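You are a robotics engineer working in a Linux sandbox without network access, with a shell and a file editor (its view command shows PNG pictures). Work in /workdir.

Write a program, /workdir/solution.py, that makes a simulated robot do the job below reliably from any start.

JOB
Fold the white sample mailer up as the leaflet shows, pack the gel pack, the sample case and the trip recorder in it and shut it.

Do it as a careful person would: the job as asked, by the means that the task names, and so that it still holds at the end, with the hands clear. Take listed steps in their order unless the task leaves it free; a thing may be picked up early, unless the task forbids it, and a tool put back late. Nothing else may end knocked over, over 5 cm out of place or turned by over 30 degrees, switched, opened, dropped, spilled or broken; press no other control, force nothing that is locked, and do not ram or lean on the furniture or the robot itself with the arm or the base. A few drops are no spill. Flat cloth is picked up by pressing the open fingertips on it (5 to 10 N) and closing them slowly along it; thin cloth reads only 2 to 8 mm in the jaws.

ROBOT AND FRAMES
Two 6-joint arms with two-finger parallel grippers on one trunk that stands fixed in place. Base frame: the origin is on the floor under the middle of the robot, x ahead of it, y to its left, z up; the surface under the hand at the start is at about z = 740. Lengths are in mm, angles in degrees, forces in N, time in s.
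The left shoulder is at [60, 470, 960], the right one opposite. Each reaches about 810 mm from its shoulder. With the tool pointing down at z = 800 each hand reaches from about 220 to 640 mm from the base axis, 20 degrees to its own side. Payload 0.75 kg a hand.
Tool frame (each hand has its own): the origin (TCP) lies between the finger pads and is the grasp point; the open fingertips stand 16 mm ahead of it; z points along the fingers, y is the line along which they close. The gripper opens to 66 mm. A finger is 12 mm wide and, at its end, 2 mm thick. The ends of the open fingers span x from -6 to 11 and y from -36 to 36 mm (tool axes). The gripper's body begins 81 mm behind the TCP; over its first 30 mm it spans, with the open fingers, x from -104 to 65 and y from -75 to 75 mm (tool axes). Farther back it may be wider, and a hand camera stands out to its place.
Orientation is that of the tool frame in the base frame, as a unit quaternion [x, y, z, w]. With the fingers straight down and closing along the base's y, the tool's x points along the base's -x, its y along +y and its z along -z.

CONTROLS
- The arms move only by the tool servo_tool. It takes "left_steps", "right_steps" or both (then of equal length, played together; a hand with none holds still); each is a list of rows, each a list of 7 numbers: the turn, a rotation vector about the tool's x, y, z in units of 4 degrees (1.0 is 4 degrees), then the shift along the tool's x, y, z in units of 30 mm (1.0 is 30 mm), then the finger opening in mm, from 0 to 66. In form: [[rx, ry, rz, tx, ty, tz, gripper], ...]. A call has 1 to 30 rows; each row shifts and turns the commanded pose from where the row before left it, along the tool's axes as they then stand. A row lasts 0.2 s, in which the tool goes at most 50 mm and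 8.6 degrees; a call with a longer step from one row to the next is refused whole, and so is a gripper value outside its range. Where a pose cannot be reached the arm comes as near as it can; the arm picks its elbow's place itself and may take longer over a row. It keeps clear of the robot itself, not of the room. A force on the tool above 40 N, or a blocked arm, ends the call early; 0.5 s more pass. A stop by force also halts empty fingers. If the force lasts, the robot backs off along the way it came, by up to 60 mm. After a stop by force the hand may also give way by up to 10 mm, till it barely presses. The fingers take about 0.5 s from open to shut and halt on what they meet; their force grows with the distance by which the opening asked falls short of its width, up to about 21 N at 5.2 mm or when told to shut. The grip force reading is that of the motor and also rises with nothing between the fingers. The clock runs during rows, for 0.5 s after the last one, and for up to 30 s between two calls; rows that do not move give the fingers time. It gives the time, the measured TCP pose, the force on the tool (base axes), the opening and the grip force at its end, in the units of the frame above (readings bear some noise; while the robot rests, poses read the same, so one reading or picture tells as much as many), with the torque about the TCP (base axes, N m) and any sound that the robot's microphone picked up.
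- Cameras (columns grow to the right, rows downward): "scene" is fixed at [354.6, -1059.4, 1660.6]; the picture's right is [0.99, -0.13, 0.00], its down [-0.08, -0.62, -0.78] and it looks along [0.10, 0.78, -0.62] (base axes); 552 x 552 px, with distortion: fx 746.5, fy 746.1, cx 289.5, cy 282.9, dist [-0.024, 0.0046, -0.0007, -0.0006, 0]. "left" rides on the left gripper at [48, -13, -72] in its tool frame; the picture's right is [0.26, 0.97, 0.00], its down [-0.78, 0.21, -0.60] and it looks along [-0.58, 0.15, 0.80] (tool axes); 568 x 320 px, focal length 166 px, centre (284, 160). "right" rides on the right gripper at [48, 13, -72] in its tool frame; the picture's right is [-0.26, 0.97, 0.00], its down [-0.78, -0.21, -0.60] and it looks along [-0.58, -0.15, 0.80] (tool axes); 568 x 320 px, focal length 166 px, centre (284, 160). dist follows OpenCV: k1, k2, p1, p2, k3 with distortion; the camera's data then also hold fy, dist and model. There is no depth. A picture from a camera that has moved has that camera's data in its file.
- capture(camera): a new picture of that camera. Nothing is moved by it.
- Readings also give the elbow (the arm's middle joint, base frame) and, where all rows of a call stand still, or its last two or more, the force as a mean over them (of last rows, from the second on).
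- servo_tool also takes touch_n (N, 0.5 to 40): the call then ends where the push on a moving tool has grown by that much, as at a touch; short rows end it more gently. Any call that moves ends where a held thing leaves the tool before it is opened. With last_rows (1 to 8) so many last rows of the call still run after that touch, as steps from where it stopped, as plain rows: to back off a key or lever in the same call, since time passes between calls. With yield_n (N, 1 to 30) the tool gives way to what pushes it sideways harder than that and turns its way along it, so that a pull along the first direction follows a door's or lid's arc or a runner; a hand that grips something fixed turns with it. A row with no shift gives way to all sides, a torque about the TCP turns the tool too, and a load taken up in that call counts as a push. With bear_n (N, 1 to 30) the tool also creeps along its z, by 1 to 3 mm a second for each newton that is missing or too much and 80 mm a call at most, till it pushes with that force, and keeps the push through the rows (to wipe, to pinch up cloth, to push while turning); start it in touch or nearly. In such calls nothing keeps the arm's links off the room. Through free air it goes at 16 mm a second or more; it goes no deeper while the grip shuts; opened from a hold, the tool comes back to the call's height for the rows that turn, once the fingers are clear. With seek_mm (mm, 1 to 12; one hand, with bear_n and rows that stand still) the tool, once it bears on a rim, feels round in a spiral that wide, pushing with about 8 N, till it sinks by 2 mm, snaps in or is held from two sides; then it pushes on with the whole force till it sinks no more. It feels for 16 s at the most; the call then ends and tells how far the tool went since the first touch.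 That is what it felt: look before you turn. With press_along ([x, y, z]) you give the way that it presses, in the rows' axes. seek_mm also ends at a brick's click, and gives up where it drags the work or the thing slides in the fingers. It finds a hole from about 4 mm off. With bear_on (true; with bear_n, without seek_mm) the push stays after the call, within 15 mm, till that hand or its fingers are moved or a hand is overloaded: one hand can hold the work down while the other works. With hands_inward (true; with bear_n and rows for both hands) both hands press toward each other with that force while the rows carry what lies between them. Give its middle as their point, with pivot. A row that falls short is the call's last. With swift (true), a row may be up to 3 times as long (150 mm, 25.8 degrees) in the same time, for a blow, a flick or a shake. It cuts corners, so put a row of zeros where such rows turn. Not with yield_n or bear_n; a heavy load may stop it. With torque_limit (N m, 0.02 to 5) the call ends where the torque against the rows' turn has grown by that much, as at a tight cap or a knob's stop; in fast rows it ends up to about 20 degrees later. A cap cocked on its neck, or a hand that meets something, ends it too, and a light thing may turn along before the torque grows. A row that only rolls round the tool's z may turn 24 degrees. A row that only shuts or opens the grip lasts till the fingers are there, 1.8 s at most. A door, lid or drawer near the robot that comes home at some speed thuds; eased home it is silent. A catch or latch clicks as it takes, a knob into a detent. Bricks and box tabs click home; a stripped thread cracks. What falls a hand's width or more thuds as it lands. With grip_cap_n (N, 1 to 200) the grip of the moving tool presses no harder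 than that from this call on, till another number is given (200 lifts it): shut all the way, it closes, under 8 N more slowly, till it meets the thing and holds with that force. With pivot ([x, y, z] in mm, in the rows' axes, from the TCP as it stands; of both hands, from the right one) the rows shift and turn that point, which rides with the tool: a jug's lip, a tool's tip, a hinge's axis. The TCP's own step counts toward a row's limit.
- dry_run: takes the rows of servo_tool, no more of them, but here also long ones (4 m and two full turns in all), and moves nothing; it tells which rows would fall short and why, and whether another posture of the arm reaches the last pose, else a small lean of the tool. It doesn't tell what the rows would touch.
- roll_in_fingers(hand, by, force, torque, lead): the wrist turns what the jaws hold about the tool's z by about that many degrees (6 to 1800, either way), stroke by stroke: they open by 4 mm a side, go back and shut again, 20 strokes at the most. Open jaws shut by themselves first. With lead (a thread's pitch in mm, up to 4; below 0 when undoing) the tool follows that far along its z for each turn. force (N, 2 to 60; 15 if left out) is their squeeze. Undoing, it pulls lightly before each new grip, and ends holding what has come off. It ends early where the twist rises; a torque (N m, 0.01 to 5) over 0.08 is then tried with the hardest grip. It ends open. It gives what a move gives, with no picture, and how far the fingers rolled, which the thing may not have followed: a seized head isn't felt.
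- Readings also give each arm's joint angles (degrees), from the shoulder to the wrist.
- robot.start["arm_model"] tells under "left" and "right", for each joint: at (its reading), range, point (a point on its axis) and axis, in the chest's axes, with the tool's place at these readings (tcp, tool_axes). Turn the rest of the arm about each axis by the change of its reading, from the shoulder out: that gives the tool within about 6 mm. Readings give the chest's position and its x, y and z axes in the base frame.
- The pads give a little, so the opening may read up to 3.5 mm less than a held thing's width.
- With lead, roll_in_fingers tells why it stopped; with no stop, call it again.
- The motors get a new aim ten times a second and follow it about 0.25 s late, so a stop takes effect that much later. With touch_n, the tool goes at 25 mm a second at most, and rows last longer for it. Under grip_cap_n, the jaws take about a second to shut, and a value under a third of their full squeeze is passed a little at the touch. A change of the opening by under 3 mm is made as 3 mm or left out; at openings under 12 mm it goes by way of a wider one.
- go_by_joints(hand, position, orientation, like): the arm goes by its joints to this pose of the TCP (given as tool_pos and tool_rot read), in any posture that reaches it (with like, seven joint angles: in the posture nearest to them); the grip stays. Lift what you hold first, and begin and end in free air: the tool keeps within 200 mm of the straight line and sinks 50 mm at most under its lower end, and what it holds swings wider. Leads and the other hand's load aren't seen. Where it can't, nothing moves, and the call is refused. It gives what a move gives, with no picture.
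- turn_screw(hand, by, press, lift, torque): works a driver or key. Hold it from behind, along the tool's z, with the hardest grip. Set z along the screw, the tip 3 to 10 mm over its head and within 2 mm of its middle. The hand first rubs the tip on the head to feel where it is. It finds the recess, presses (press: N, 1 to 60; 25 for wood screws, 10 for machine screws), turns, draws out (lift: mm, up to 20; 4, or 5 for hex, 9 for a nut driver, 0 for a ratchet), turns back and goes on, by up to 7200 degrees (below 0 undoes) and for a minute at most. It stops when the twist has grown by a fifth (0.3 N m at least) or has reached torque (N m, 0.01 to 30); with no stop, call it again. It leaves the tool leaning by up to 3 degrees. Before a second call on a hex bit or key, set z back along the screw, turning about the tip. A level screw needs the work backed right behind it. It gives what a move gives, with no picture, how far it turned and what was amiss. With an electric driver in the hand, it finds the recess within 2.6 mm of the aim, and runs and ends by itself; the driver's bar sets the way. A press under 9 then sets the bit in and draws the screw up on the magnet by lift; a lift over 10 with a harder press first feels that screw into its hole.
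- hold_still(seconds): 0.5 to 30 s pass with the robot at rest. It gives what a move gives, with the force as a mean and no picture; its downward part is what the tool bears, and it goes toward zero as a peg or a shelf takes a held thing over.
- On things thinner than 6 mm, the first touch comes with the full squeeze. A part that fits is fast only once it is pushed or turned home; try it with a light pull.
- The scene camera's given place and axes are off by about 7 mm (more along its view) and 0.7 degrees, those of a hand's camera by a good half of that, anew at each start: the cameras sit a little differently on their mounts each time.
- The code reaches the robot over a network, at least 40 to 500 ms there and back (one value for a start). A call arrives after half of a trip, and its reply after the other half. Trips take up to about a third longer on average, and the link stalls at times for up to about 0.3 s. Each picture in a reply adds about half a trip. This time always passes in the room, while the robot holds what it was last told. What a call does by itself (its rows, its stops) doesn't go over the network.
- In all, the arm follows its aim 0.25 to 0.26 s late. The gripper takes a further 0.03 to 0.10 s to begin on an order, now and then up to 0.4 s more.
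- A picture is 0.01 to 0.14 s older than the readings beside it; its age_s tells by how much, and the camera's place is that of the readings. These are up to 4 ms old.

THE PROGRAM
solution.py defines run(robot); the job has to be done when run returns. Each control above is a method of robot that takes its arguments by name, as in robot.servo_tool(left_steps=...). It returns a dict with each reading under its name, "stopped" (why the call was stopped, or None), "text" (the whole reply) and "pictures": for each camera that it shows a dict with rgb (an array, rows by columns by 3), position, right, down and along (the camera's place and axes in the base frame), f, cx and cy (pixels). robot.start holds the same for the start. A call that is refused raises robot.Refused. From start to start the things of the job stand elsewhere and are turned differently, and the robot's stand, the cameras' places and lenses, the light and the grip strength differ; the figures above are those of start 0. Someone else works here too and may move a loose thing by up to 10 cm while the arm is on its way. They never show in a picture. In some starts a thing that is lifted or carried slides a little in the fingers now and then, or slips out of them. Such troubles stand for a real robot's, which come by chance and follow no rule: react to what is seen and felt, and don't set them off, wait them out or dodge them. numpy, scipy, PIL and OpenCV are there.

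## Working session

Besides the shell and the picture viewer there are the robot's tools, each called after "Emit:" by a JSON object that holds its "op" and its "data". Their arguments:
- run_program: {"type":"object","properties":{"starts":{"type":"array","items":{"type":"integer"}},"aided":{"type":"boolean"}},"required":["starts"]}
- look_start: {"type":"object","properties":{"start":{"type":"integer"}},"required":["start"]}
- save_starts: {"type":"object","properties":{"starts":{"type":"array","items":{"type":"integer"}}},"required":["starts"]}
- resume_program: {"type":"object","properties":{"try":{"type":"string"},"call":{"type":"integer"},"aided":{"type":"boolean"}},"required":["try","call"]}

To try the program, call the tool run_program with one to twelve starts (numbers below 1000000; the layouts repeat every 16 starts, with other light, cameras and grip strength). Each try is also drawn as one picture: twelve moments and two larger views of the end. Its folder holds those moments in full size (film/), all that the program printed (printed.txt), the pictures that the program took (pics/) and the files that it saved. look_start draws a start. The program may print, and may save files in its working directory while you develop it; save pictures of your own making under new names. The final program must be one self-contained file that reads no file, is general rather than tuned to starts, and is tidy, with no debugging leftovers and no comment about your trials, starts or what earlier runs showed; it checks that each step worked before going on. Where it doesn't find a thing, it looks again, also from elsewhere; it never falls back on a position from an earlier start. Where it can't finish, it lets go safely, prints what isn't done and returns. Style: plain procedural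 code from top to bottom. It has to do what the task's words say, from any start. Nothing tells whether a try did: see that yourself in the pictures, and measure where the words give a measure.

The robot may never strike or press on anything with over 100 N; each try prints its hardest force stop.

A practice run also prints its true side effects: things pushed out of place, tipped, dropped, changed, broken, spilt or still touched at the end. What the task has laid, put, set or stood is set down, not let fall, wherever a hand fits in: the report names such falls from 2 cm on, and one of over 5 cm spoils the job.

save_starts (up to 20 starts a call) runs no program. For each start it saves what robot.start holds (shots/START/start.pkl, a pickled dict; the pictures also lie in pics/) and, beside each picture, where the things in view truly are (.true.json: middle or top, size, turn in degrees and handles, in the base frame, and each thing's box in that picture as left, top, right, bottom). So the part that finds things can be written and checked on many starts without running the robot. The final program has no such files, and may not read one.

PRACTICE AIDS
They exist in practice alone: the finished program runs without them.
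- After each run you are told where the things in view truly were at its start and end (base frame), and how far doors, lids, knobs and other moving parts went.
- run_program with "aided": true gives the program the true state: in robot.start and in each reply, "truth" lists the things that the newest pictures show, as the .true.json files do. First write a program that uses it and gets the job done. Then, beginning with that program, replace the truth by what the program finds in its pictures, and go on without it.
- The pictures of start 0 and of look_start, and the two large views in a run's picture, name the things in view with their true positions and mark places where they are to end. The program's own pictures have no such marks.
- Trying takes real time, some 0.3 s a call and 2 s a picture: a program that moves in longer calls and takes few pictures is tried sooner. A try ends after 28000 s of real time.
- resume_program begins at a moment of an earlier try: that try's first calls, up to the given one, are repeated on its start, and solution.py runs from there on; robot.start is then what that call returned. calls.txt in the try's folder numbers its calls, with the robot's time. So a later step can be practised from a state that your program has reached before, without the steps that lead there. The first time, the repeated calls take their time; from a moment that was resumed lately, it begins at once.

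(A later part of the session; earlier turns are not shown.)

```bash
cd /workdir && cat src/a_core.py
```

```text
"""Folds the sample mailer, packs it and shuts it.

Lengths are in mm, angles in degrees, forces in N. Poses are 4 x 4 matrices.
The mailer's frame has its origin under the middle of the floor, X along the
front wall and Y toward the lid.
"""
import re

import cv2
import numpy as np
from scipy.optimize import least_squares
from scipy.spatial.transform import Rotation

HANDS = ('left', 'right')
SIDE = {'left': 1, 'right': -1}
OTHER = {'left': 'right', 'right': 'left'}
TABLE = 740.0
EX, EY, EZ = np.eye(3)

S = {}  # what the program knows: the robot, its last reply, the arms, the mailer


class Trouble(Exception):
    """A step can't be finished."""


# ---------------------------------------------------------------- geometry

def sin(deg):
    return np.sin(np.radians(deg))


def cos(deg):
    return np.cos(np.radians(deg))


def wrap(deg, period=360):
    return (deg + period / 2) % period - period / 2


def unit(v):
    return np.array(v, float) / np.linalg.norm(v)


def heading(v):
    return np.degrees(np.arctan2(v[1], v[0]))


def level(deg):
    return np.array([cos(deg), sin(deg), 0.0])


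def turn(axis, deg):
    x, y, z = axis
    k = np.array([[0, -z, y], [z, 0, -x], [-y, x, 0]]) / np.linalg.norm(axis)
    return np.eye(3) + sin(deg) * k + (1 - cos(deg)) * k @ k


def turn_vector(R):
    return np.degrees(Rotation.from_matrix(R).as_rotvec())


def pose(R, p):
    T = np.eye(4)
    T[:3, :3], T[:3, 3] = R, p
    return T


def inverse(T):
    return pose(T[:3, :3].T, -T[:3, :3].T @ T[:3, 3])


def apply(T, points):
    return np.asarray(points, float) @ T[:3, :3].T + T[:3, 3]


def shifted(T, by):
    return pose(T[:3, :3], T[:3, 3] + by)


def twist(x, centre=(0, 0, 0)):
    """A shift x[:3] and a turn x[3:] about centre."""
    R = Rotation.from_rotvec(np.radians(x[3:6])).as_matrix()
    return pose(R, x[:3] + centre - R @ centre)


def difference(A, B):
    """The twist that leads from A to B, in A's axes."""
    D = inverse(A) @ B
    return np.r_[D[:3, 3], turn_vector(D[:3, :3])]


def axes(along, closing):
    """Tool axes with the fingers along one direction, closing along another."""
    z = unit(along)
    y = unit(closing - z * (z @ closing))
    return np.column_stack([np.cross(y, z), y, z])


def placed(R, point, on_tool):
    """The tool pose that puts the tool's point on_tool at point."""
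    return pose(R, np.asarray(point, float) - R @ np.asarray(on_tool, float))


def line(A, B, step=20, angle=5):
    """Poses from A (left out) to B."""
    d = difference(A, B)
    n = int(np.ceil(max(np.linalg.norm(d[:3]) / step, np.linalg.norm(d[3:]) / angle, 1)))
    return [A @ twist(d * (i + 1) / n) for i in range(n)]


# ---------------------------------------------------------------- the mailer's blank

def mirrored(points):
    return [(-x, y) for x, y in reversed(points)]


def both_halves(points):
    return points + mirrored(points)


def blank():
    """For each panel: its parent, a point and the axis of its crease, and its outline."""
    panels = {
        'floor': (None, (0, 0), (1, 0), both_halves([(91.5, -56.6), (91.5, 56.6)])),
        'front wall': ('floor', (0, -56.6), (-1, 0), both_halves([(92, -99.6), (92, -56.6)])),
        'wall top': ('front wall', (0, -99.6), (-1, 0), both_halves([(88.4, -106.6), (88.4, -99.6)])),
        'inner wall': ('wall top', (0, -106.6), (-1, 0), both_halves(
            [(32.5, -146), (35, -149), (66, -149), (68.5, -146), (86, -146), (88.4, -106.6)])),
        'back wall': ('floor', (0, 56.6), (1, 0), both_halves([(92, 56.6), (92, 99.7)])),
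        'lid': ('back wall', (0, 99.7), (1, 0), both_halves([(87, 99.7), (87, 202.7)])),
        'flap': ('lid', (0, 202.7), (1, 0), both_halves([(81.8, 202.7), (71.3, 236.6)]))}
    for s, name, flip in ((1, 'right ', list), (-1, 'left ', mirrored)):
        panels[name + 'side'] = ('floor', (91.5 * s, 0), (0, -s), flip(
            [(91.5, -53.3), (134.6, -53.3), (134.6, 53.3), (91.5, 53.3)]))
        panels[name + 'front ear'] = (name + 'side', (0, -53.3), (-1, 0), flip(
            [(94.5, -53.3), (94.5, -108.4), (123, -108.4), (132.3, -89), (132.5, -53.3)]))
        panels[name + 'back ear'] = (name + 'side', (0, 53.3), (1, 0), flip(
            [(94.5, 53.3), (132.5, 53.3), (132.4, 83), (122.5, 102.5), (94.5, 102.5)]))
        panels[name + 'wing'] = ('lid', (87 * s, 0), (0, -s), flip(
            [(87, 105.3), (95, 107), (101, 111.3), (112.5, 125), (122.2, 143), (122.2, 181), (87, 195.2)]))
    return panels


PANELS = blank()
CREASES = list(PANELS)[1:]
SLOT = [(31.8, -52), (31.8, -47.5), (68.7, -47.5), (68.7, -52)]
CARD = 3.0

# In the order of packing: length, width and height; the place across the mailer's floor;
# the range of hue and the least brightness of its colour; how saturated that may look.
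THINGS = {'gel pack': {'size': (79, 44, 22), 'place': -49.5, 'colour': (195, 227, 0.2), 'shades': (0.68, 0.55, 0.42, 0.8, 0.3)},
          'sample case': {'size': (78, 44, 24), 'place': 49.5, 'colour': (120, 176, 0.08), 'shades': (0.45, 0.3, 0.18)},
          'trip recorder': {'size': (68, 32, 18), 'place': 0, 'colour': (32, 80, 0.15), 'shades': (0.4, 0.25, 0.14)}}


# ---------------------------------------------------------------- what has to be estimated

def unknowns():
    """Where each unknown lies in the estimate, and how far off it may be at first."""
    parts = {'mailer': [300, 300, 180], 'scene': [6, 6, 14, 0.6, 0.6, 0.6]}
    for hand in HANDS:
        parts[hand, 'joints'] = [1.2, 0.8, 0.8, 2.5, 2.5, 2.5]
        parts[hand, 'stand'] = [6, 4, 3, 0.4, 0.4, 0.1]
        parts[hand, 'camera'] = [4, 4, 8, 0.3, 0.3, 0.3]
        parts[hand, 'rest'] = [0.7, 0.7, 0.7, 0.15, 0.15, 0.15]
    parts.update({name: [0.1] for name in CREASES})
    ends = np.cumsum([len(v) for v in parts.values()])
    at = {key: np.arange(end - len(v), end) for (key, v), end in zip(parts.items(), ends)}
    return at, np.concatenate(list(parts.values()))


AT, SPREAD = unknowns()


def believe(key, value, spread):
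    """Drops what was known of an unknown and takes a new guess for it."""
    at = AT[key]
    S['x'][at] = value
    S['P'][at, :] = S['P'][:, at] = 0
    S['P'][at, at] = np.square(spread)


def mailer(x=None):
    px, py, yaw = (S['x'] if x is None else x)[AT['mailer']]
    return pose(turn(EZ, yaw), [px, py, TABLE])


def angle_of(panel):
    return S['x'][AT[panel][0]]


def panel_poses(x):
    """What carries each panel from the flat blank to where it stands, in the mailer's frame."""
    poses = {'floor': np.eye(4)}
    for name in CREASES:
        parent, point, axis, _ = PANELS[name]
        R, p = turn([*axis, 0], x[AT[name][0]]), np.array([*point, CARD / 2])
        poses[name] = poses[parent] @ pose(R, p - R @ p)
    return poses


def given_pose(picture):
    R = np.column_stack([picture['right'], picture['down'], picture['along']])
    return pose(Rotation.from_matrix(R).as_matrix(), picture['position'])


# ---------------------------------------------------------------- arms

JOINTS = [0, 1, 3, 4, 5, 6]
LOWEST = np.array([-170, -100, 8, -165, 10, -170])
HIGHEST = np.array([170, 68, 170, 165, 122, 170])
FRICTION = np.array([0.14, 0.68, 0.43, 0.2, 0.22, 0.1])     # degrees of lag
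STIFFNESS = np.array([1350, 4600, 6000, 700, 1850, 400])    # N mm per degree
DROOP = np.array([0, -0.15, 0, 0, 0, 0])
CHEST = np.array([0, 0, 960.0])


def forward(hand, q):
    """The tool's pose by the arm's model, and its change per degree of each joint."""
    model = S[hand]['model']
    R, t, columns = np.eye(3), CHEST, []
    for angle, k in zip(q, JOINTS):
        axis, point = unit(model['axis'][k]), np.array(model['point'][k])
        columns.append((R @ axis, R @ point + t))
        Q = turn(axis, angle - model['at'][k])
        t, R = t + R @ (point - Q @ point), R @ Q
    T = pose(R @ S[hand]['tool axes'], R @ model['tcp'] + t)
    a, p = np.array(columns).transpose(1, 0, 2)
    return T, np.vstack([np.radians(np.cross(a, T[:3, 3] - p).T), a.T])


def shoulder(hand):
    return CHEST + S[hand]['model']['point'][1]


def backward(hand, T, q):
    """Joint angles near q for a pose by the model, and how far they miss it."""
    q, weight = np.array(q, float), np.array([1, 1, 1, 3.5, 3.5, 3.5])
    for _ in range(30):
        C, J = forward(hand, q)
        miss = weight * np.r_[T[:3, 3] - C[:3, 3], turn_vector(T[:3, :3] @ C[:3, :3].T)]
        if np.linalg.norm(miss) < 0.02:
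            break
        J = J * weight[:, None]
        step = np.linalg.solve(J.T @ J + 1e-3 * np.eye(6), J.T @ miss)
        q += step * min(1, 25 / np.abs(step).max())
    return q, np.linalg.norm(miss)


def true_pose(hand, q, x=None):
    """Where the tool truly is at these joint readings, by the estimate x."""
    x = S['x'] if x is None else x
    return (twist(x[AT[hand, 'stand']], shoulder(hand)) @ forward(hand, q + x[AT[hand, 'joints']])[0]
            @ twist(x[AT[hand, 'rest']]))


def joints_for(hand, T, near):
    """The joint readings at which the tool truly is at T, or None."""
    stand, offsets, rest = (S['x'][AT[hand, part]] for part in ('stand', 'joints', 'rest'))
    q, miss = backward(hand, inverse(twist(stand, shoulder(hand))) @ T @ inverse(twist(rest)), near + offsets)
    q = q - offsets
    return q if miss < 0.5 and np.all(q > LOWEST) and np.all(q < HIGHEST) else None


def posture_for(hand, T):
    """Joint readings for T with the elbow up and the wrist bent down, or None."""
    wrist = T[:3, 3] - 200 * T[:3, 2] - shoulder(hand)
    if np.linalg.norm(wrist) > 604:
        return None
    for roll in (0, 120, -120):
        seed = np.array([-SIDE[hand] * heading(wrist), 20, 80, 0, 70, roll])
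        q = joints_for(hand, T, seed)
        if q is not None:
            return q
    return None


def read_pose(hand):
    reply = S['reply']
    return pose(Rotation.from_quat(reply[hand + '_tool_rot']).as_matrix(), reply[hand + '_tool_pos'])


def read_joints(hand):
    return backward(hand, read_pose(hand), np.array(S['reply'][hand + '_joint angles'])[JOINTS])[0]


def where(hand, on_tool=None):
    """The tool's pose as it stands, or the place of a point of it."""
    T = true_pose(hand, read_joints(hand))
    return T if on_tool is None else apply(T, on_tool)


def aim(hand):
    """The pose that the hand was last sent to."""
    return true_pose(hand, S[hand]['q'])


def begin(robot):
    S.update(robot=robot, reply=robot.start, things={}, room=600, clicks=0, hold=0, x=np.zeros(len(SPREAD)), P=np.diag(SPREAD ** 2))
    for hand in HANDS:
        model = robot.start['arm_model'][hand]
        S[hand] = {'model': model, 'gap': 66.0, 'force': np.zeros(3), 'trips': 0,
                   'tool axes': Rotation.from_matrix(np.array(model['tool_axes']).T).as_matrix()}
        S[hand].update(command=read_pose(hand), q=read_joints(hand),
                       mount=inverse(read_pose(hand)) @ given_pose(robot.start['pictures'][hand]))


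def give(hand, q, force):
    """How far the joints give when the fingertips press with that force."""
    return np.degrees(forward(hand, q)[1][:3].T @ force) / STIFFNESS


def drive(plans, rest=2, lead=1):
    """Plays, for each hand, a list of (joint readings, force to press with, finger gap).

    The joints are soft, so each command leads by what friction and that force
    take. Returns False if the robot stopped the move.
    """
    commands = {}
    count = max(len(plan) for plan in plans.values()) + rest
    for hand, plan in plans.items():
        arm, sense, commands[hand] = S[hand], np.zeros(6), []
        for i in range(count):
            q, force, gap = plan[min(i, len(plan) - 1)]
            push, before = give(hand, q, force), give(hand, arm['q'], arm['force'])
            sense = np.clip(sense + (q + push - arm['q'] - before) / 0.08, -1, 1) * (i < count - 1 or rest == 0)
            commands[hand].append((forward(hand, q + lead * FRICTION * sense + DROOP + push)[0], gap))
            arm.update(q=q, force=force, gap=gap)
    return play(commands)


def play(commands):
    """Sends the hands through their lists of (commanded pose, finger gap)."""
    rows, source = {hand: [] for hand in commands}, []
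    for i, aims in enumerate(zip(*commands.values())):
        parts = max(len(line(S[hand]['command'], T, 48, 8.4)) for hand, (T, _) in zip(commands, aims))
        source += [i] * parts
        for hand, (T, gap) in zip(commands, aims):
            for left in range(parts, 0, -1):
                d = difference(S[hand]['command'], T) / left
                rows[hand].append([*map(float, np.r_[d[3:] / 4, d[:3] / 30]), float(gap)])
                S[hand]['command'] = S[hand]['command'] @ twist(d)
    for i in range(0, len(source), 30):
        S['reply'] = S['robot'].servo_tool(**{hand + '_steps': r[i:i + 30] for hand, r in rows.items()})
        S['clicks'] += str(S['reply'].get('heard')).count('click')
        if S['reply']['stopped']:
            for hand in HANDS:
                S[hand].update(command=read_pose(hand), trips=0)
            slip = re.search(r'row (\d+).*left the tool', S['reply']['stopped'])
            if slip:
                done = source[min(i + int(slip[1]), len(source)) - 1]
                return play({hand: aims[done + 1:] or aims[-1:] for hand, aims in commands.items()})
            for hand in HANDS:
                S[hand].update(q=read_joints(hand), force=np.zeros(3))
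            return False
    return True


def take_bearings(hand):
    """At rest in free air, corrects the tally of the commands by where the arm has got to."""
    arm = S[hand]
    arm['trips'] += 1
    miss = difference(forward(hand, arm['q'])[0], read_pose(hand))
    if np.linalg.norm(miss[:3]) > 8: dbg('   miss', hand, miss)  #D
    arm['command'] = arm['command'] @ twist(miss * max(1 / arm['trips'], 0.4, 1 - 6 / np.linalg.norm(miss[:3])))


def plan_for(hand, poses, force=(0, 0, 0), gap=None):
    """A plan through the poses; force and gap are one value or one for each pose."""
    forces = np.broadcast_to(np.array(force, float), (len(poses), 3))
    gaps = np.broadcast_to(S[hand]['gap'] if gap is None else gap, len(poses))
    q, plan = S[hand]['q'], []
    for T, f, g in zip(poses, forces, gaps):
        q = joints_for(hand, T, q)
        if q is None:
            raise Trouble(f'the {hand} hand does not reach {T[:3, 3].round()}')
        plan.append((q, f, g))
    return plan


def follow(hand, poses, force=(0, 0, 0), gap=None, rest=2):
    return drive({hand: plan_for(hand, poses, force, gap)}, rest)


def move(hand, T, force=(0, 0, 0), gap=None, step=20, rest=2):
    return follow(hand, line(aim(hand), T, step), force, gap, rest)


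def travel(goals, gaps=None):
    """Swings one hand or both through free air, joint by joint, to their goal poses."""
    plans = {}
    for hand, T in goals.items():
        q0, q1 = S[hand]['q'], posture_for(hand, T)
        if q1 is None:
            raise Trouble(f'the {hand} hand does not reach {T[:3, 3].round()}')
        gap = (gaps or {}).get(hand, S[hand]['gap'])
        marks = [true_pose(hand, q) for q in np.linspace(q0, q1, 6)]
        size = np.sum([np.abs(np.linalg.norm(difference(A, B).reshape(2, 3), axis=1))
                       for A, B in zip(marks, marks[1:])], axis=0)
        n = int(max(size[0] / 30, size[1] / 5.5)) + 2
        plans[hand] = []
        for share in (1 - cos(np.linspace(0, 180, n + 1)[1:])) / 2:
            q = q0 + (q1 - q0) * share
            C = true_pose(hand, q)
            sag = marks[0][2, 3] + (T[2, 3] - marks[0][2, 3]) * share - C[2, 3]
            raised = joints_for(hand, shifted(C, sag * EZ), q) if sag > 1 else None
            plans[hand].append((q if raised is None else raised, np.zeros(3), gap))
    if not drive(plans):
        raise Trouble('an arm met something on its way')
    for hand in goals:
        take_bearings(hand)
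```

```bash
cd /workdir && cat src/b_vision.py
```

```text
# ---------------------------------------------------------------- pictures

def take(camera):
    return view_of(camera, S['robot'].capture(camera=camera)['pictures'][camera])


def view_of(camera, picture):
    """A picture with what is needed to measure in it."""
    view = dict(picture, camera=camera)
    red = picture['rgb'][:, :, 0].astype(np.float32)
    view['light'] = np.log(cv2.GaussianBlur(red, (0, 0), 0.7) + 25)
    dark = (picture['rgb'].mean(2) < 0.25 * np.percentile(picture['rgb'].mean(2), 88)).astype(np.uint8)
    if camera in HANDS:
        tool = given_pose(picture) @ inverse(S[camera]['mount'])
        view['q'] = backward(camera, tool, read_joints(camera))[0]
        dark *= about_hands(view)
    dark = cv2.morphologyEx(dark, cv2.MORPH_OPEN, np.ones((5, 5), np.uint8))
    view['robot'] = cv2.dilate(dark, np.ones((7, 7), np.uint8)).astype(np.float32)
    return view


def about_hands(view):
    """The part of a picture in which a hand may show."""
    rows, columns = np.indices(view['light'].shape, np.float32)
    rays = np.dstack([columns - view['cx'], rows - view['cy'], np.full_like(rows, view['f'])])
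    rays /= np.linalg.norm(rays, axis=2, keepdims=True)
    near = np.zeros(rows.shape, bool)
    for hand in HANDS:
        half = S['reply'][hand + '_finger_gap'] / 2
        balls = [(4, s * (half + 1 + 0.25 * d), 12 - d, 11 + 0.55 * d) for s in (1, -1) for d in (0, 8, 18, 30, 45, 60)]
        if hand == view['camera']:
            T = inverse(S[hand]['mount'] @ twist(S['x'][AT[hand, 'camera']]))
            balls += [(-30, y, -60, 50) for y in (-70, 0, 70)]
        else:
            T = inverse(camera_pose(view)) @ where(hand)
            balls += [(0, 0, -90, 90), (-80, 0, -120, 60), (0, 0, -180, 70)]
        for *centre, radius in balls:
            centre = apply(T, centre).astype(np.float32)
            near |= rays @ centre > np.sqrt(max(centre @ centre - radius ** 2, 0))
    return near


def camera_pose(view, x=None):
    x, camera = S['x'] if x is None else x, view['camera']
    if camera == 'scene':
        return given_pose(view) @ twist(x[AT['scene']])
    return true_pose(camera, view['q'], x) @ S[camera]['mount'] @ twist(x[AT[camera, 'camera']])


def project(view, points):
    """Pixels of points given in the camera's frame."""
    depth = np.maximum(points[..., 2], 1e-3)
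    a, b = points[..., 0] / depth, points[..., 1] / depth
    if 'dist' in view:
        k1, k2, p1, p2, k3 = view['dist']
        r = np.minimum(a * a + b * b, 2)
        a, b = a * k + 2 * p1 * a * b + p2 * (r + 2 * a * a), b * k + p1 * (r + 2 * b * b) + 2 * p2 * a * b
    return np.stack([view['f'] * a + view['cx'], view.get('fy', view['f']) * b + view['cy']], -1)


def sample(image, pixels, outside=None):
    pixels = np.clip(pixels, -9999, 9999).astype(np.float32)
    border = cv2.BORDER_REPLICATE if outside is None else cv2.BORDER_CONSTANT
    return cv2.remap(image, pixels[..., 0], pixels[..., 1], cv2.INTER_LINEAR, borderMode=border,
                     borderValue=outside or 0)


def across(view, points, along, outward):
    """Pixels of edge points, and unit vectors along and outward across the edge there."""
    pixels = project(view, points)
    t = project(view, points + 0.5 * along) - pixels
    t /= np.linalg.norm(t, axis=1, keepdims=True) + 1e-9
    n = t[:, ::-1] * [1, -1]
    n *= np.where(((project(view, points + 0.5 * outward) - pixels) * n).sum(1) < 0, -1, 1)[:, None]
    return pixels, t, n


def steps_across(view, pixels, t, n, offsets):
    """How much the light falls going outward, at each offset across each edge point."""
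    spots = pixels[:, None] + offsets[..., None] * n[:, None]
    fall = 0
    for along in (-1, 0, 1):
        inner, outer = (np.exp(sample(view['light'], spots + along * t[:, None] + s * n[:, None])) for s in (-1, 1))
        fall = fall + (inner - outer) / 3
    return fall / np.exp(sample(view['light'], spots)).max(1, keepdims=True), spots


def best_offsets(score, offsets, reach):
    """The strongest near peak of each row of scores: its offset and its height."""
    peak = np.zeros_like(score, bool)
    peak[:, 1:-1] = (score[:, 1:-1] >= score[:, :-2]) & (score[:, 1:-1] > score[:, 2:])
    merit = np.minimum(score, 0.25) * np.exp(-0.5 * (offsets / (0.8 * reach)) ** 2) + 0.1 * score
    k, i = np.clip(np.argmax(np.where(peak, merit, -1), 1), 1, len(offsets) - 2), np.arange(len(score))
    a, b, c = score[i, k - 1], score[i, k], score[i, k + 1]
    return offsets[k] + 0.25 * np.clip((a - c) / np.minimum(a - 2 * b + c, -1e-6), -1, 1), b * peak[i, k]


def refine(x, keys, misfit, scale, noise):
    """Steps from x toward the estimate that agrees best with the pixel misfits and with what is known."""
    at = np.concatenate([AT[key] for key in keys])
    r = misfit(x)
    J = np.zeros((len(r), len(x)))
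    for i in at:
        J[:, i] = (misfit(x + 0.01 * (np.arange(len(x)) == i)) - r) / 0.01
    known, start = np.linalg.inv(S['P']), x
    for _ in range(4):
        now = r + J @ (x - start)
        weight = 1 / (1 + (now / scale) ** 2) ** 2 / noise ** 2
        P = np.linalg.inv(known + J.T @ (J * weight[:, None]))
        x = x - P @ (J.T @ (weight * now) + known @ (x - S['x']))
    return x, (P + P.T) / 2


# ---------------------------------------------------------------- the fingers in the hand's picture

def finger_edges():
    """Points on the outline of the open fingers' ends, with the way along and the way out."""
    rows = []
    for s in (1, -1):
        rows += [([x, 33 * s, 16], EX, EZ) for x in np.linspace(1, 7, 8)]
        for x, back, out in ((9.1, [0.19, 0.46 * s, -1], EX), (-1.1, [-0.32, 0.08 * s, -1], -EX)):
            rows += [(np.add([x, 33 * s, 16], np.multiply(k, back)), back, out) for k in np.linspace(3, 18, 8)]
    return np.array(rows).transpose(1, 0, 2)


def find_fingers(view):
    """Learns from the open fingers' outline how the camera sits on the hand."""
    hand, at = view['camera'], AT[view['camera'], 'camera']
    points, along, outward = finger_edges()

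    def seen_from(x):
        return inverse(S[hand]['mount'] @ twist(x[at]))

    x = S['x'].copy()
    T = seen_from(x)
    n = across(view, apply(T, points), along @ T[:3, :3].T, outward @ T[:3, :3].T)[2]
    shifts = np.stack(np.meshgrid(np.arange(-14, 15.), np.arange(-14, 15.), np.arange(-24, 25., 2)), -1).reshape(-1, 3)
    pixels = project(view, apply(T, points) - shifts[:, None])
    rise = sample(view['light'], pixels + 1.5 * n) - sample(view['light'], pixels - 1.5 * n)
    x[at[:3]] += shifts[np.argmax(np.minimum(rise, 0.6).sum(1))]
    for reach in (3, 2):
        T = seen_from(x)
        pixels, t, n = across(view, apply(T, points), along @ T[:3, :3].T, outward @ T[:3, :3].T)
        offsets = np.arange(-reach, reach + 0.1, 0.5)
        offset, strength = best_offsets(-steps_across(view, pixels, t, n, offsets[None])[0], offsets, reach)
        found, good = pixels + offset[:, None] * n, strength > 0.15

        def misfit(x):
            return ((project(view, apply(seen_from(x), points)) - found) * n).sum(1)[good]

        x, P = refine(x, [(hand, 'camera')], misfit, 0.4 * reach, 0.8)
    if np.sum(np.abs(misfit(x)) < 0.8) < 0.7 * len(points):
        return False
    S.update(x=x, P=P)
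    return True


# ---------------------------------------------------------------- the mailer in a picture

def inside(points, outline):
    a = np.array(outline, float)
    b = np.roll(a, -1, 0)
    x, y = points[:, :1], points[:, 1:2]
    crossing = (b[:, 0] - a[:, 0]) * (y - a[:, 1]) / (b[:, 1] - a[:, 1] + 1e-12) + a[:, 0]
    return (((a[:, 1] > y) != (b[:, 1] > y)) & (x < crossing)).sum(1) % 2 == 1


def edge_table():
    """Points along the blank's edges: panel, place, way along, way out, and what lies next to it."""
    rows = []
    for index, (name, (parent, _, _, outline)) in enumerate(PANELS.items()):
        for loop in [outline] + ([SLOT, mirrored(SLOT)] if name == 'floor' else []):
            for a, b in zip(np.array(loop, float), np.roll(loop, -1, 0)):
                length = np.linalg.norm(b - a)
                along = (b - a) / length
                out = along[::-1] * [1, -1]
                for s in np.arange(2 + length % 4 / 2, length - 1.9, 4):
                    p = a + s * along
                    near = [[n for n in PANELS if inside((p + d * out)[None], PANELS[n][3])[0]] for d in (1, 3, 5)]
                    crease = loop is outline and near[0]
                    if not crease or near[0] == [parent]:
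                        rows.append([index, *p, CARD / 2, *along, 0, *out, 0, bool(crease), any(near)])
    rows = np.array(rows)
    return {'panel': rows[:, 0].astype(int), 'point': rows[:, 1:4], 'along': rows[:, 4:7], 'out': rows[:, 7:10],
            'crease': rows[:, 10] > 0, 'narrow': rows[:, 11] > 0}


EDGES = edge_table()


def edge_frames(view, x):
    """For each panel, what carries its points on the flat blank into the camera's frame."""
    seen = inverse(camera_pose(view, x)) @ mailer(x)
    return np.array([seen @ T for T in panel_poses(x).values()])


def carried(frames, vectors, shift=1):
    return np.einsum('nij,nj->ni', frames[:, :3, :3], vectors) + shift * frames[:, :3, 3]


def hidden(frames, points, panel):
    """Which points, given in the camera's frame, lie behind another panel."""
    behind = np.zeros(len(points), bool)
    for index, (T, (_, _, _, outline)) in enumerate(zip(frames, PANELS.values())):
        eye, local = inverse(T)[:3, 3], apply(inverse(T), points)
        face = CARD * (eye[2] > CARD / 2)
        share = (face - eye[2]) / (local[:, 2] - eye[2] + 1e-9)
        hit = eye + share[:, None] * (local - eye)
        behind |= (panel != index) & (share > 0) & (np.abs(local[:, 2] - face) > 0.5) & (share < 1) & inside(hit, outline)
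    return behind


def family(panels):
    """Which edge points belong to these panels or to those that hang on them."""
    names = list(panels)
    for name in CREASES:
        names += [name] * (PANELS[name][0] in names)
    return np.isin(EDGES['panel'], [list(PANELS).index(name) for name in names])


def match_edges(view, x, reach, chosen):
    """Looks for the chosen edge points within reach pixels of where x puts them.

    Returns the pixel misfits of the ones that it finds, as a function of the
    estimate, and how clear each of those is that should be in view.
    """
    edges = {key: column[chosen] for key, column in EDGES.items()}
    frames, panel = edge_frames(view, x), edges['panel']
    own = frames[panel]
    lying = np.array([T[2, 2] > 0.97 and abs(apply(T, [*PANELS[n][1], 0])[2]) < 4
                      for n, T in panel_poses(x).items()])[panel]
    bent = np.array([False] + [abs(x[AT[n][0]]) > 35 for n in CREASES])[panel]
    facing = np.sign(-(carried(own, edges['point']) * own[:, :3, 2]).sum(1))
    local = edges['point'] + np.outer(facing, EZ) * CARD / 2
    points = carried(own, local)
    pixels, t, n = across(view, points, carried(own, edges['along'], 0), carried(own, edges['out'], 0))
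    thickness = ((project(view, points - CARD * facing[:, None] * own[:, :3, 2]) - pixels) * n).sum(1)
    offsets = np.arange(-reach - 0.5, reach + 0.6, 0.5)
    fall, spots = steps_across(view, pixels, t, n, offsets[None])
    rim = steps_across(view, pixels, t, n, offsets + np.maximum(thickness, 0)[:, None])[0]
    score = np.where(lying[:, None], fall, (np.abs(fall) + np.abs(rim)) * 0.7)
    score[sample(view['robot'], spots, 1) > 0.3] = 0
    offset, strength = best_offsets(score, offsets, reach)
    shown = ((points[:, 2] > 25) & (sample(view['robot'], pixels[None], 1)[0] < 0.3) & (bent | ~edges['crease'])
             & ~hidden(frames, points, panel) & ~(edges['narrow'] & (reach > 5)))
    good = shown & (strength > 0.04)
    found = pixels + offset[:, None] * n
    view['dbg'] = (shown, good, pixels)  #D

    def misfit(x):
        at = project(view, carried(edge_frames(view, x)[panel[good]], local[good]))
        return ((at - found[good]) * n[good]).sum(1) * np.where(lying[good], 1, 0.5)

    return misfit, strength[shown]


def track(view, x, reaches, without=()):
    """Fits the estimate to the mailer's edges. Returns it with the share of the edges that fit, and their number."""
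    camera = view['camera']
    keys = ['mailer'] + [n for n in CREASES if S['P'][AT[n][0], AT[n][0]] > 0.05 and n not in without]
    keys += ['scene'] if camera == 'scene' else [(camera, part) for part in ('joints', 'stand', 'camera', 'rest')]
    for reach in reaches:
        misfit, strength = match_edges(view, x, reach, ~family(without))
        if np.sum(strength > 0.04) < 20:
            return x, S['P'], 0, 0
        x, P = refine(x, keys, misfit, 0.25 * reach, 0.5 * reach)
    fits = np.sum(np.abs(misfit(x)) < 0.8)
    return x, P, fits / len(strength), fits


def measure_angle(view, x, panel, unsure):
    """The angle of a panel at which its edges show best, or None; the unsure panels that hang on it are left out."""
    chosen = family([panel]) & ~family([name for name in unsure if PANELS[name][0] == panel]) & ~EDGES['crease']
    angles, scores = np.arange(-45 if 'ear' in panel else 0, 120, 2.5), []
    for angle in angles:
        trial = x.copy()
        trial[AT[panel]] = angle
        strength = match_edges(view, trial, 1, chosen)[1]
        scores.append(np.sum(np.minimum(strength, 0.3) - 0.08))
    view.setdefault('scan', {})[panel] = angles, np.array(scores)  #D
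    best = np.argmax(np.convolve(scores, [0.5, 1, 0.5], 'same') - ((angles - x[AT[panel]]) / 60) ** 2)
    return angles[best] if scores[best] > 0.8 else None


def table_map(view, image, middle, half, step, height=0, outside=None):
    """An image of the view redrawn as seen from above: x grows along the rows' index, y along the columns'."""
    ticks = np.arange(-half, half + 0.1, step)
    grid = np.stack(np.meshgrid(middle[0] + ticks, middle[1] + ticks, [TABLE + height], indexing='ij'), -1)[:, :, 0]
    points = apply(inverse(camera_pose(view)), grid)
    pixels = np.where(points[..., 2:] > 20, project(view, points), -9999)
    return sample(image, pixels, outside), grid


def search(view, middle, far, yaws):
    """Slides the mailer's outline over the table's picture. Returns the best places, best first."""
    step, size = 3, 88
    light, grid = table_map(view, view['light'], middle, (far // step + size) * step, step)
    valid = table_map(view, 1 - view['robot'], middle, (far // step + size) * step, step, outside=0)[0] > 0.9
    eye, poses, found = camera_pose(view)[:3, 3] - [*middle[:2], TABLE], panel_poses(S['x']), []
    ways = np.arange(0, 360, 45)
    rises = []
    for way in ways:
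        dx, dy = np.round(2.5 * level(way)[:2]).astype(int)
        inner, outer = (np.roll(np.where(valid, light, np.nan), (s * dx, s * dy), (0, 1)) for s in (1, -1))
        rises.append(np.nan_to_num(np.clip(inner - outer, -0.15, 0.15) - 0.03))
    rises = cv2.GaussianBlur(np.dstack(rises).astype(np.float32), (0, 0), 0.8)
    span = len(light) - 2 * size
    for yaw in yaws:
        shape = np.zeros((2 * size + 1, 2 * size + 1), np.uint8)
        for name, T in poses.items():
            corners = apply(T, [(*p, CARD) for p in PANELS[name][3]]) @ turn(EZ, yaw).T
            corners = eye + (corners - eye) * eye[2] / np.maximum(eye[2] - corners[:, 2:], 20)
            cv2.fillPoly(shape, [np.round(corners[:, 1::-1] / step + size).astype(np.int32)], 1)
        shape = cv2.morphologyEx(shape, cv2.MORPH_CLOSE, np.ones((3, 3), np.uint8))
        slope = np.gradient(cv2.GaussianBlur(shape.astype(np.float32), (0, 0), 2))
        rim = max(cv2.findContours(shape, cv2.RETR_EXTERNAL, cv2.CHAIN_APPROX_NONE)[0], key=len)[::2, 0]
        score = sum(rises[i:i + span, j:j + span, round(heading([-slope[0][i, j], -slope[1][i, j]]) / 45) % 8]
                    for j, i in rim) / len(rim)
        i, j = np.unravel_index(np.argmax(score), score.shape)
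        found.append((score[i, j], *grid[i + size, j + size, :2], yaw))
    best = []
    for _, *place in sorted(found, reverse=True):
        if all(abs(wrap(place[2] - other[2])) > 15 for other in best):
            best.append(place)
    return best[:3]


def locate(view, far=0, swing=0, panels=()):
    """Finds the mailer in a view, within far mm and swing degrees of the estimate, and learns from it.

    The panels named may stand at any angle; the first of them has to show.
    """
    if view['camera'] in HANDS:
        believe((view['camera'], 'rest'), 0, SPREAD[AT[view['camera'], 'rest']])
    results, place = [], S['x'][AT['mailer']]
    for start in search(view, place, far, place[2] + np.arange(-swing, swing + 1, 3)) if far else [place]:
        x = S['x'].copy()
        x[AT['mailer']] = start
        results.append(track(view, x, (4, 3, 2, 2) if view['camera'] == 'scene' else (12, 8, 5, 3, 2, 2), panels))
    x, P, share, fits = max(results, key=lambda result: result[2])
    view['res'] = [(round(float(r[2]), 2), int(r[3])) for r in results]  #D
    if share < 0.5 or fits < 40:
        return False
    if panels:
        for panel in panels:
            angle = measure_angle(view, x, panel, panels)
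            if angle is not None:
                x[AT[panel]] = angle
                believe(panel, angle, 4)
            elif panel == panels[0]:
                return False
        x, P, _, _ = track(view, x, (2, 2))
    S.update(x=x, P=P)
    return True


def leaflet_foot(view):
    """How far ahead the table is free before the leaflet begins, or None if the view doesn't show it."""
    light, grid = table_map(view, view['light'], [720, 0], 120, 3)
    robot = table_map(view, view['robot'], [720, 0], 120, 3, outside=1)[0] > 0.1
    rise = np.clip(np.where(robot[4:] | robot[:-4], 0, light[4:] - light[:-4]), -0.25, 0.25)
    columns = np.arange(rise.shape[1])
    lines = [np.round(row + slope * (columns - columns.mean())).astype(int)
             for row in range(len(rise)) for slope in np.arange(-0.25, 0.26, 0.025)]
    lines = [rows for rows in lines if 0 <= rows.min() and rows.max() < len(rise)]
    scores = np.array([rise[rows, columns].mean() for rows in lines])
    view['res'] = scores.max()  #D
    if scores.max() < 0.1:
        return None
    return min(grid[rows.min() + 2, 0, 0] for rows, score in zip(lines, scores) if score > 0.7 * scores.max())


# ---------------------------------------------------------------- the things in a picture

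WAYS = np.array([level(a)[:2] for a in range(0, 360, 3)])


def corners_of(name):
    """The corners of a thing's box, a little cut, in its own frame: x along it, z up from its foot."""
    length, width, height = THINGS[name]['size']
    return np.array([(sx * (length / 2 - cut), sy * (width / 2 - 2 + cut), z)
                     for sx in (1, -1) for sy in (1, -1) for cut in (0, 2) for z in (1, height - 0.5)])


def patches(view, name, saturation):
    """The outlines of the patches that have the thing's colour, the largest first."""
    first, last, brightness = THINGS[name]['colour']
    hsv = cv2.cvtColor(cv2.GaussianBlur(view['rgb'].astype(np.float32) / 255, (0, 0), 0.6), cv2.COLOR_RGB2HSV)
    mask = cv2.inRange(hsv, (first, saturation, brightness), (last, 1, 1))
    mask = cv2.morphologyEx(mask, cv2.MORPH_OPEN, np.ones((3, 3), np.uint8))
    loops = cv2.findContours(mask, cv2.RETR_EXTERNAL, cv2.CHAIN_APPROX_NONE)[0]
    return [loop[:, 0] for loop in sorted(loops, key=cv2.contourArea, reverse=True) if len(loop) > 12]


def fit_thing(view, name, points, start, free):
    """Moves the thing from the pose start, along and about its free axes, till its outline runs round the points.

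    Returns the pose and how well it agrees, from 0 to 1.
    """
    seen, corners = inverse(camera_pose(view)), corners_of(name)
    hull = cv2.convexHull(points.astype(np.float32))[:, 0]
    rim = np.vstack([np.linspace(a, b, int(np.linalg.norm(b - a)) + 1, False) for a, b in zip(hull, np.roll(hull, -1, 0))])
    rim = rim[::len(rim) // 120 + 1]
    bare = sample(cv2.erode(1 - view['robot'], np.ones((3, 3)), borderValue=0), rim[None], 0)[0] > 0.7

    def moved(x):
        return start @ twist(np.eye(6)[free].T @ x, corners.mean(0))

    def misfit(x):
        outside = (rim @ WAYS.T - (project(view, apply(seen @ moved(x), corners)) @ WAYS.T).max(0)).max(1) + 0.5
        return np.r_[np.where(bare, outside, np.maximum(outside, 0)), x / 25]

    x = least_squares(misfit, np.zeros(3), loss='soft_l1', x_scale=5, max_nfev=40).x
    area = cv2.contourArea(cv2.convexHull(project(view, apply(seen @ moved(x), corners)).astype(np.float32)))
    close = np.abs(misfit(x)[:len(rim)]) < 1 + 0.025 * np.sqrt(area)
    filled = cv2.contourArea(hull) / area
    return moved(x), close.mean() * min(filled / 0.8, 1.1 / max(filled, 0.1), 1) * min(bare.mean() / 0.6, 1)


def spot_thing(view, name):
    """The thing's pose on the table, if the view shows it. Glare pales its colour, so paler shades are tried too."""
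    camera, found = camera_pose(view), [(None, 0.6)]
    for saturation in THINGS[name]['shades']:
        loops, tried = patches(view, name, saturation), []
        for loop in loops[:12]:
            middle = loop.mean(0)
            ray = camera[:3, :3] @ [*(middle - [view['cx'], view['cy']]) / view['f'], 1]
            depth = (TABLE + 15 - camera[2, 3]) / min(ray[2], -1e-6)
            x, y, _ = camera[:3, 3] + depth * ray
            near = [i for i, o in enumerate(loops) if np.linalg.norm(o.mean(0) - middle) < 75 * view['f'] / depth]
            if 170 < x < 820 and abs(y) < 560 and near not in tried:
                tried.append(near)
                found += [fit_thing(view, name, np.vstack([loops[i] for i in near]), pose(turn(EZ, yaw), [x, y, TABLE]), [0, 1, 5])
                          for yaw in (0, 60, 120)]
        if max(agreement for _, agreement in found) > 0.92:
            break
    view['res'] = max(q for _, q in found[1:] + [(0, 0)])  #D
    return max(found, key=lambda result: result[1])[0]
```

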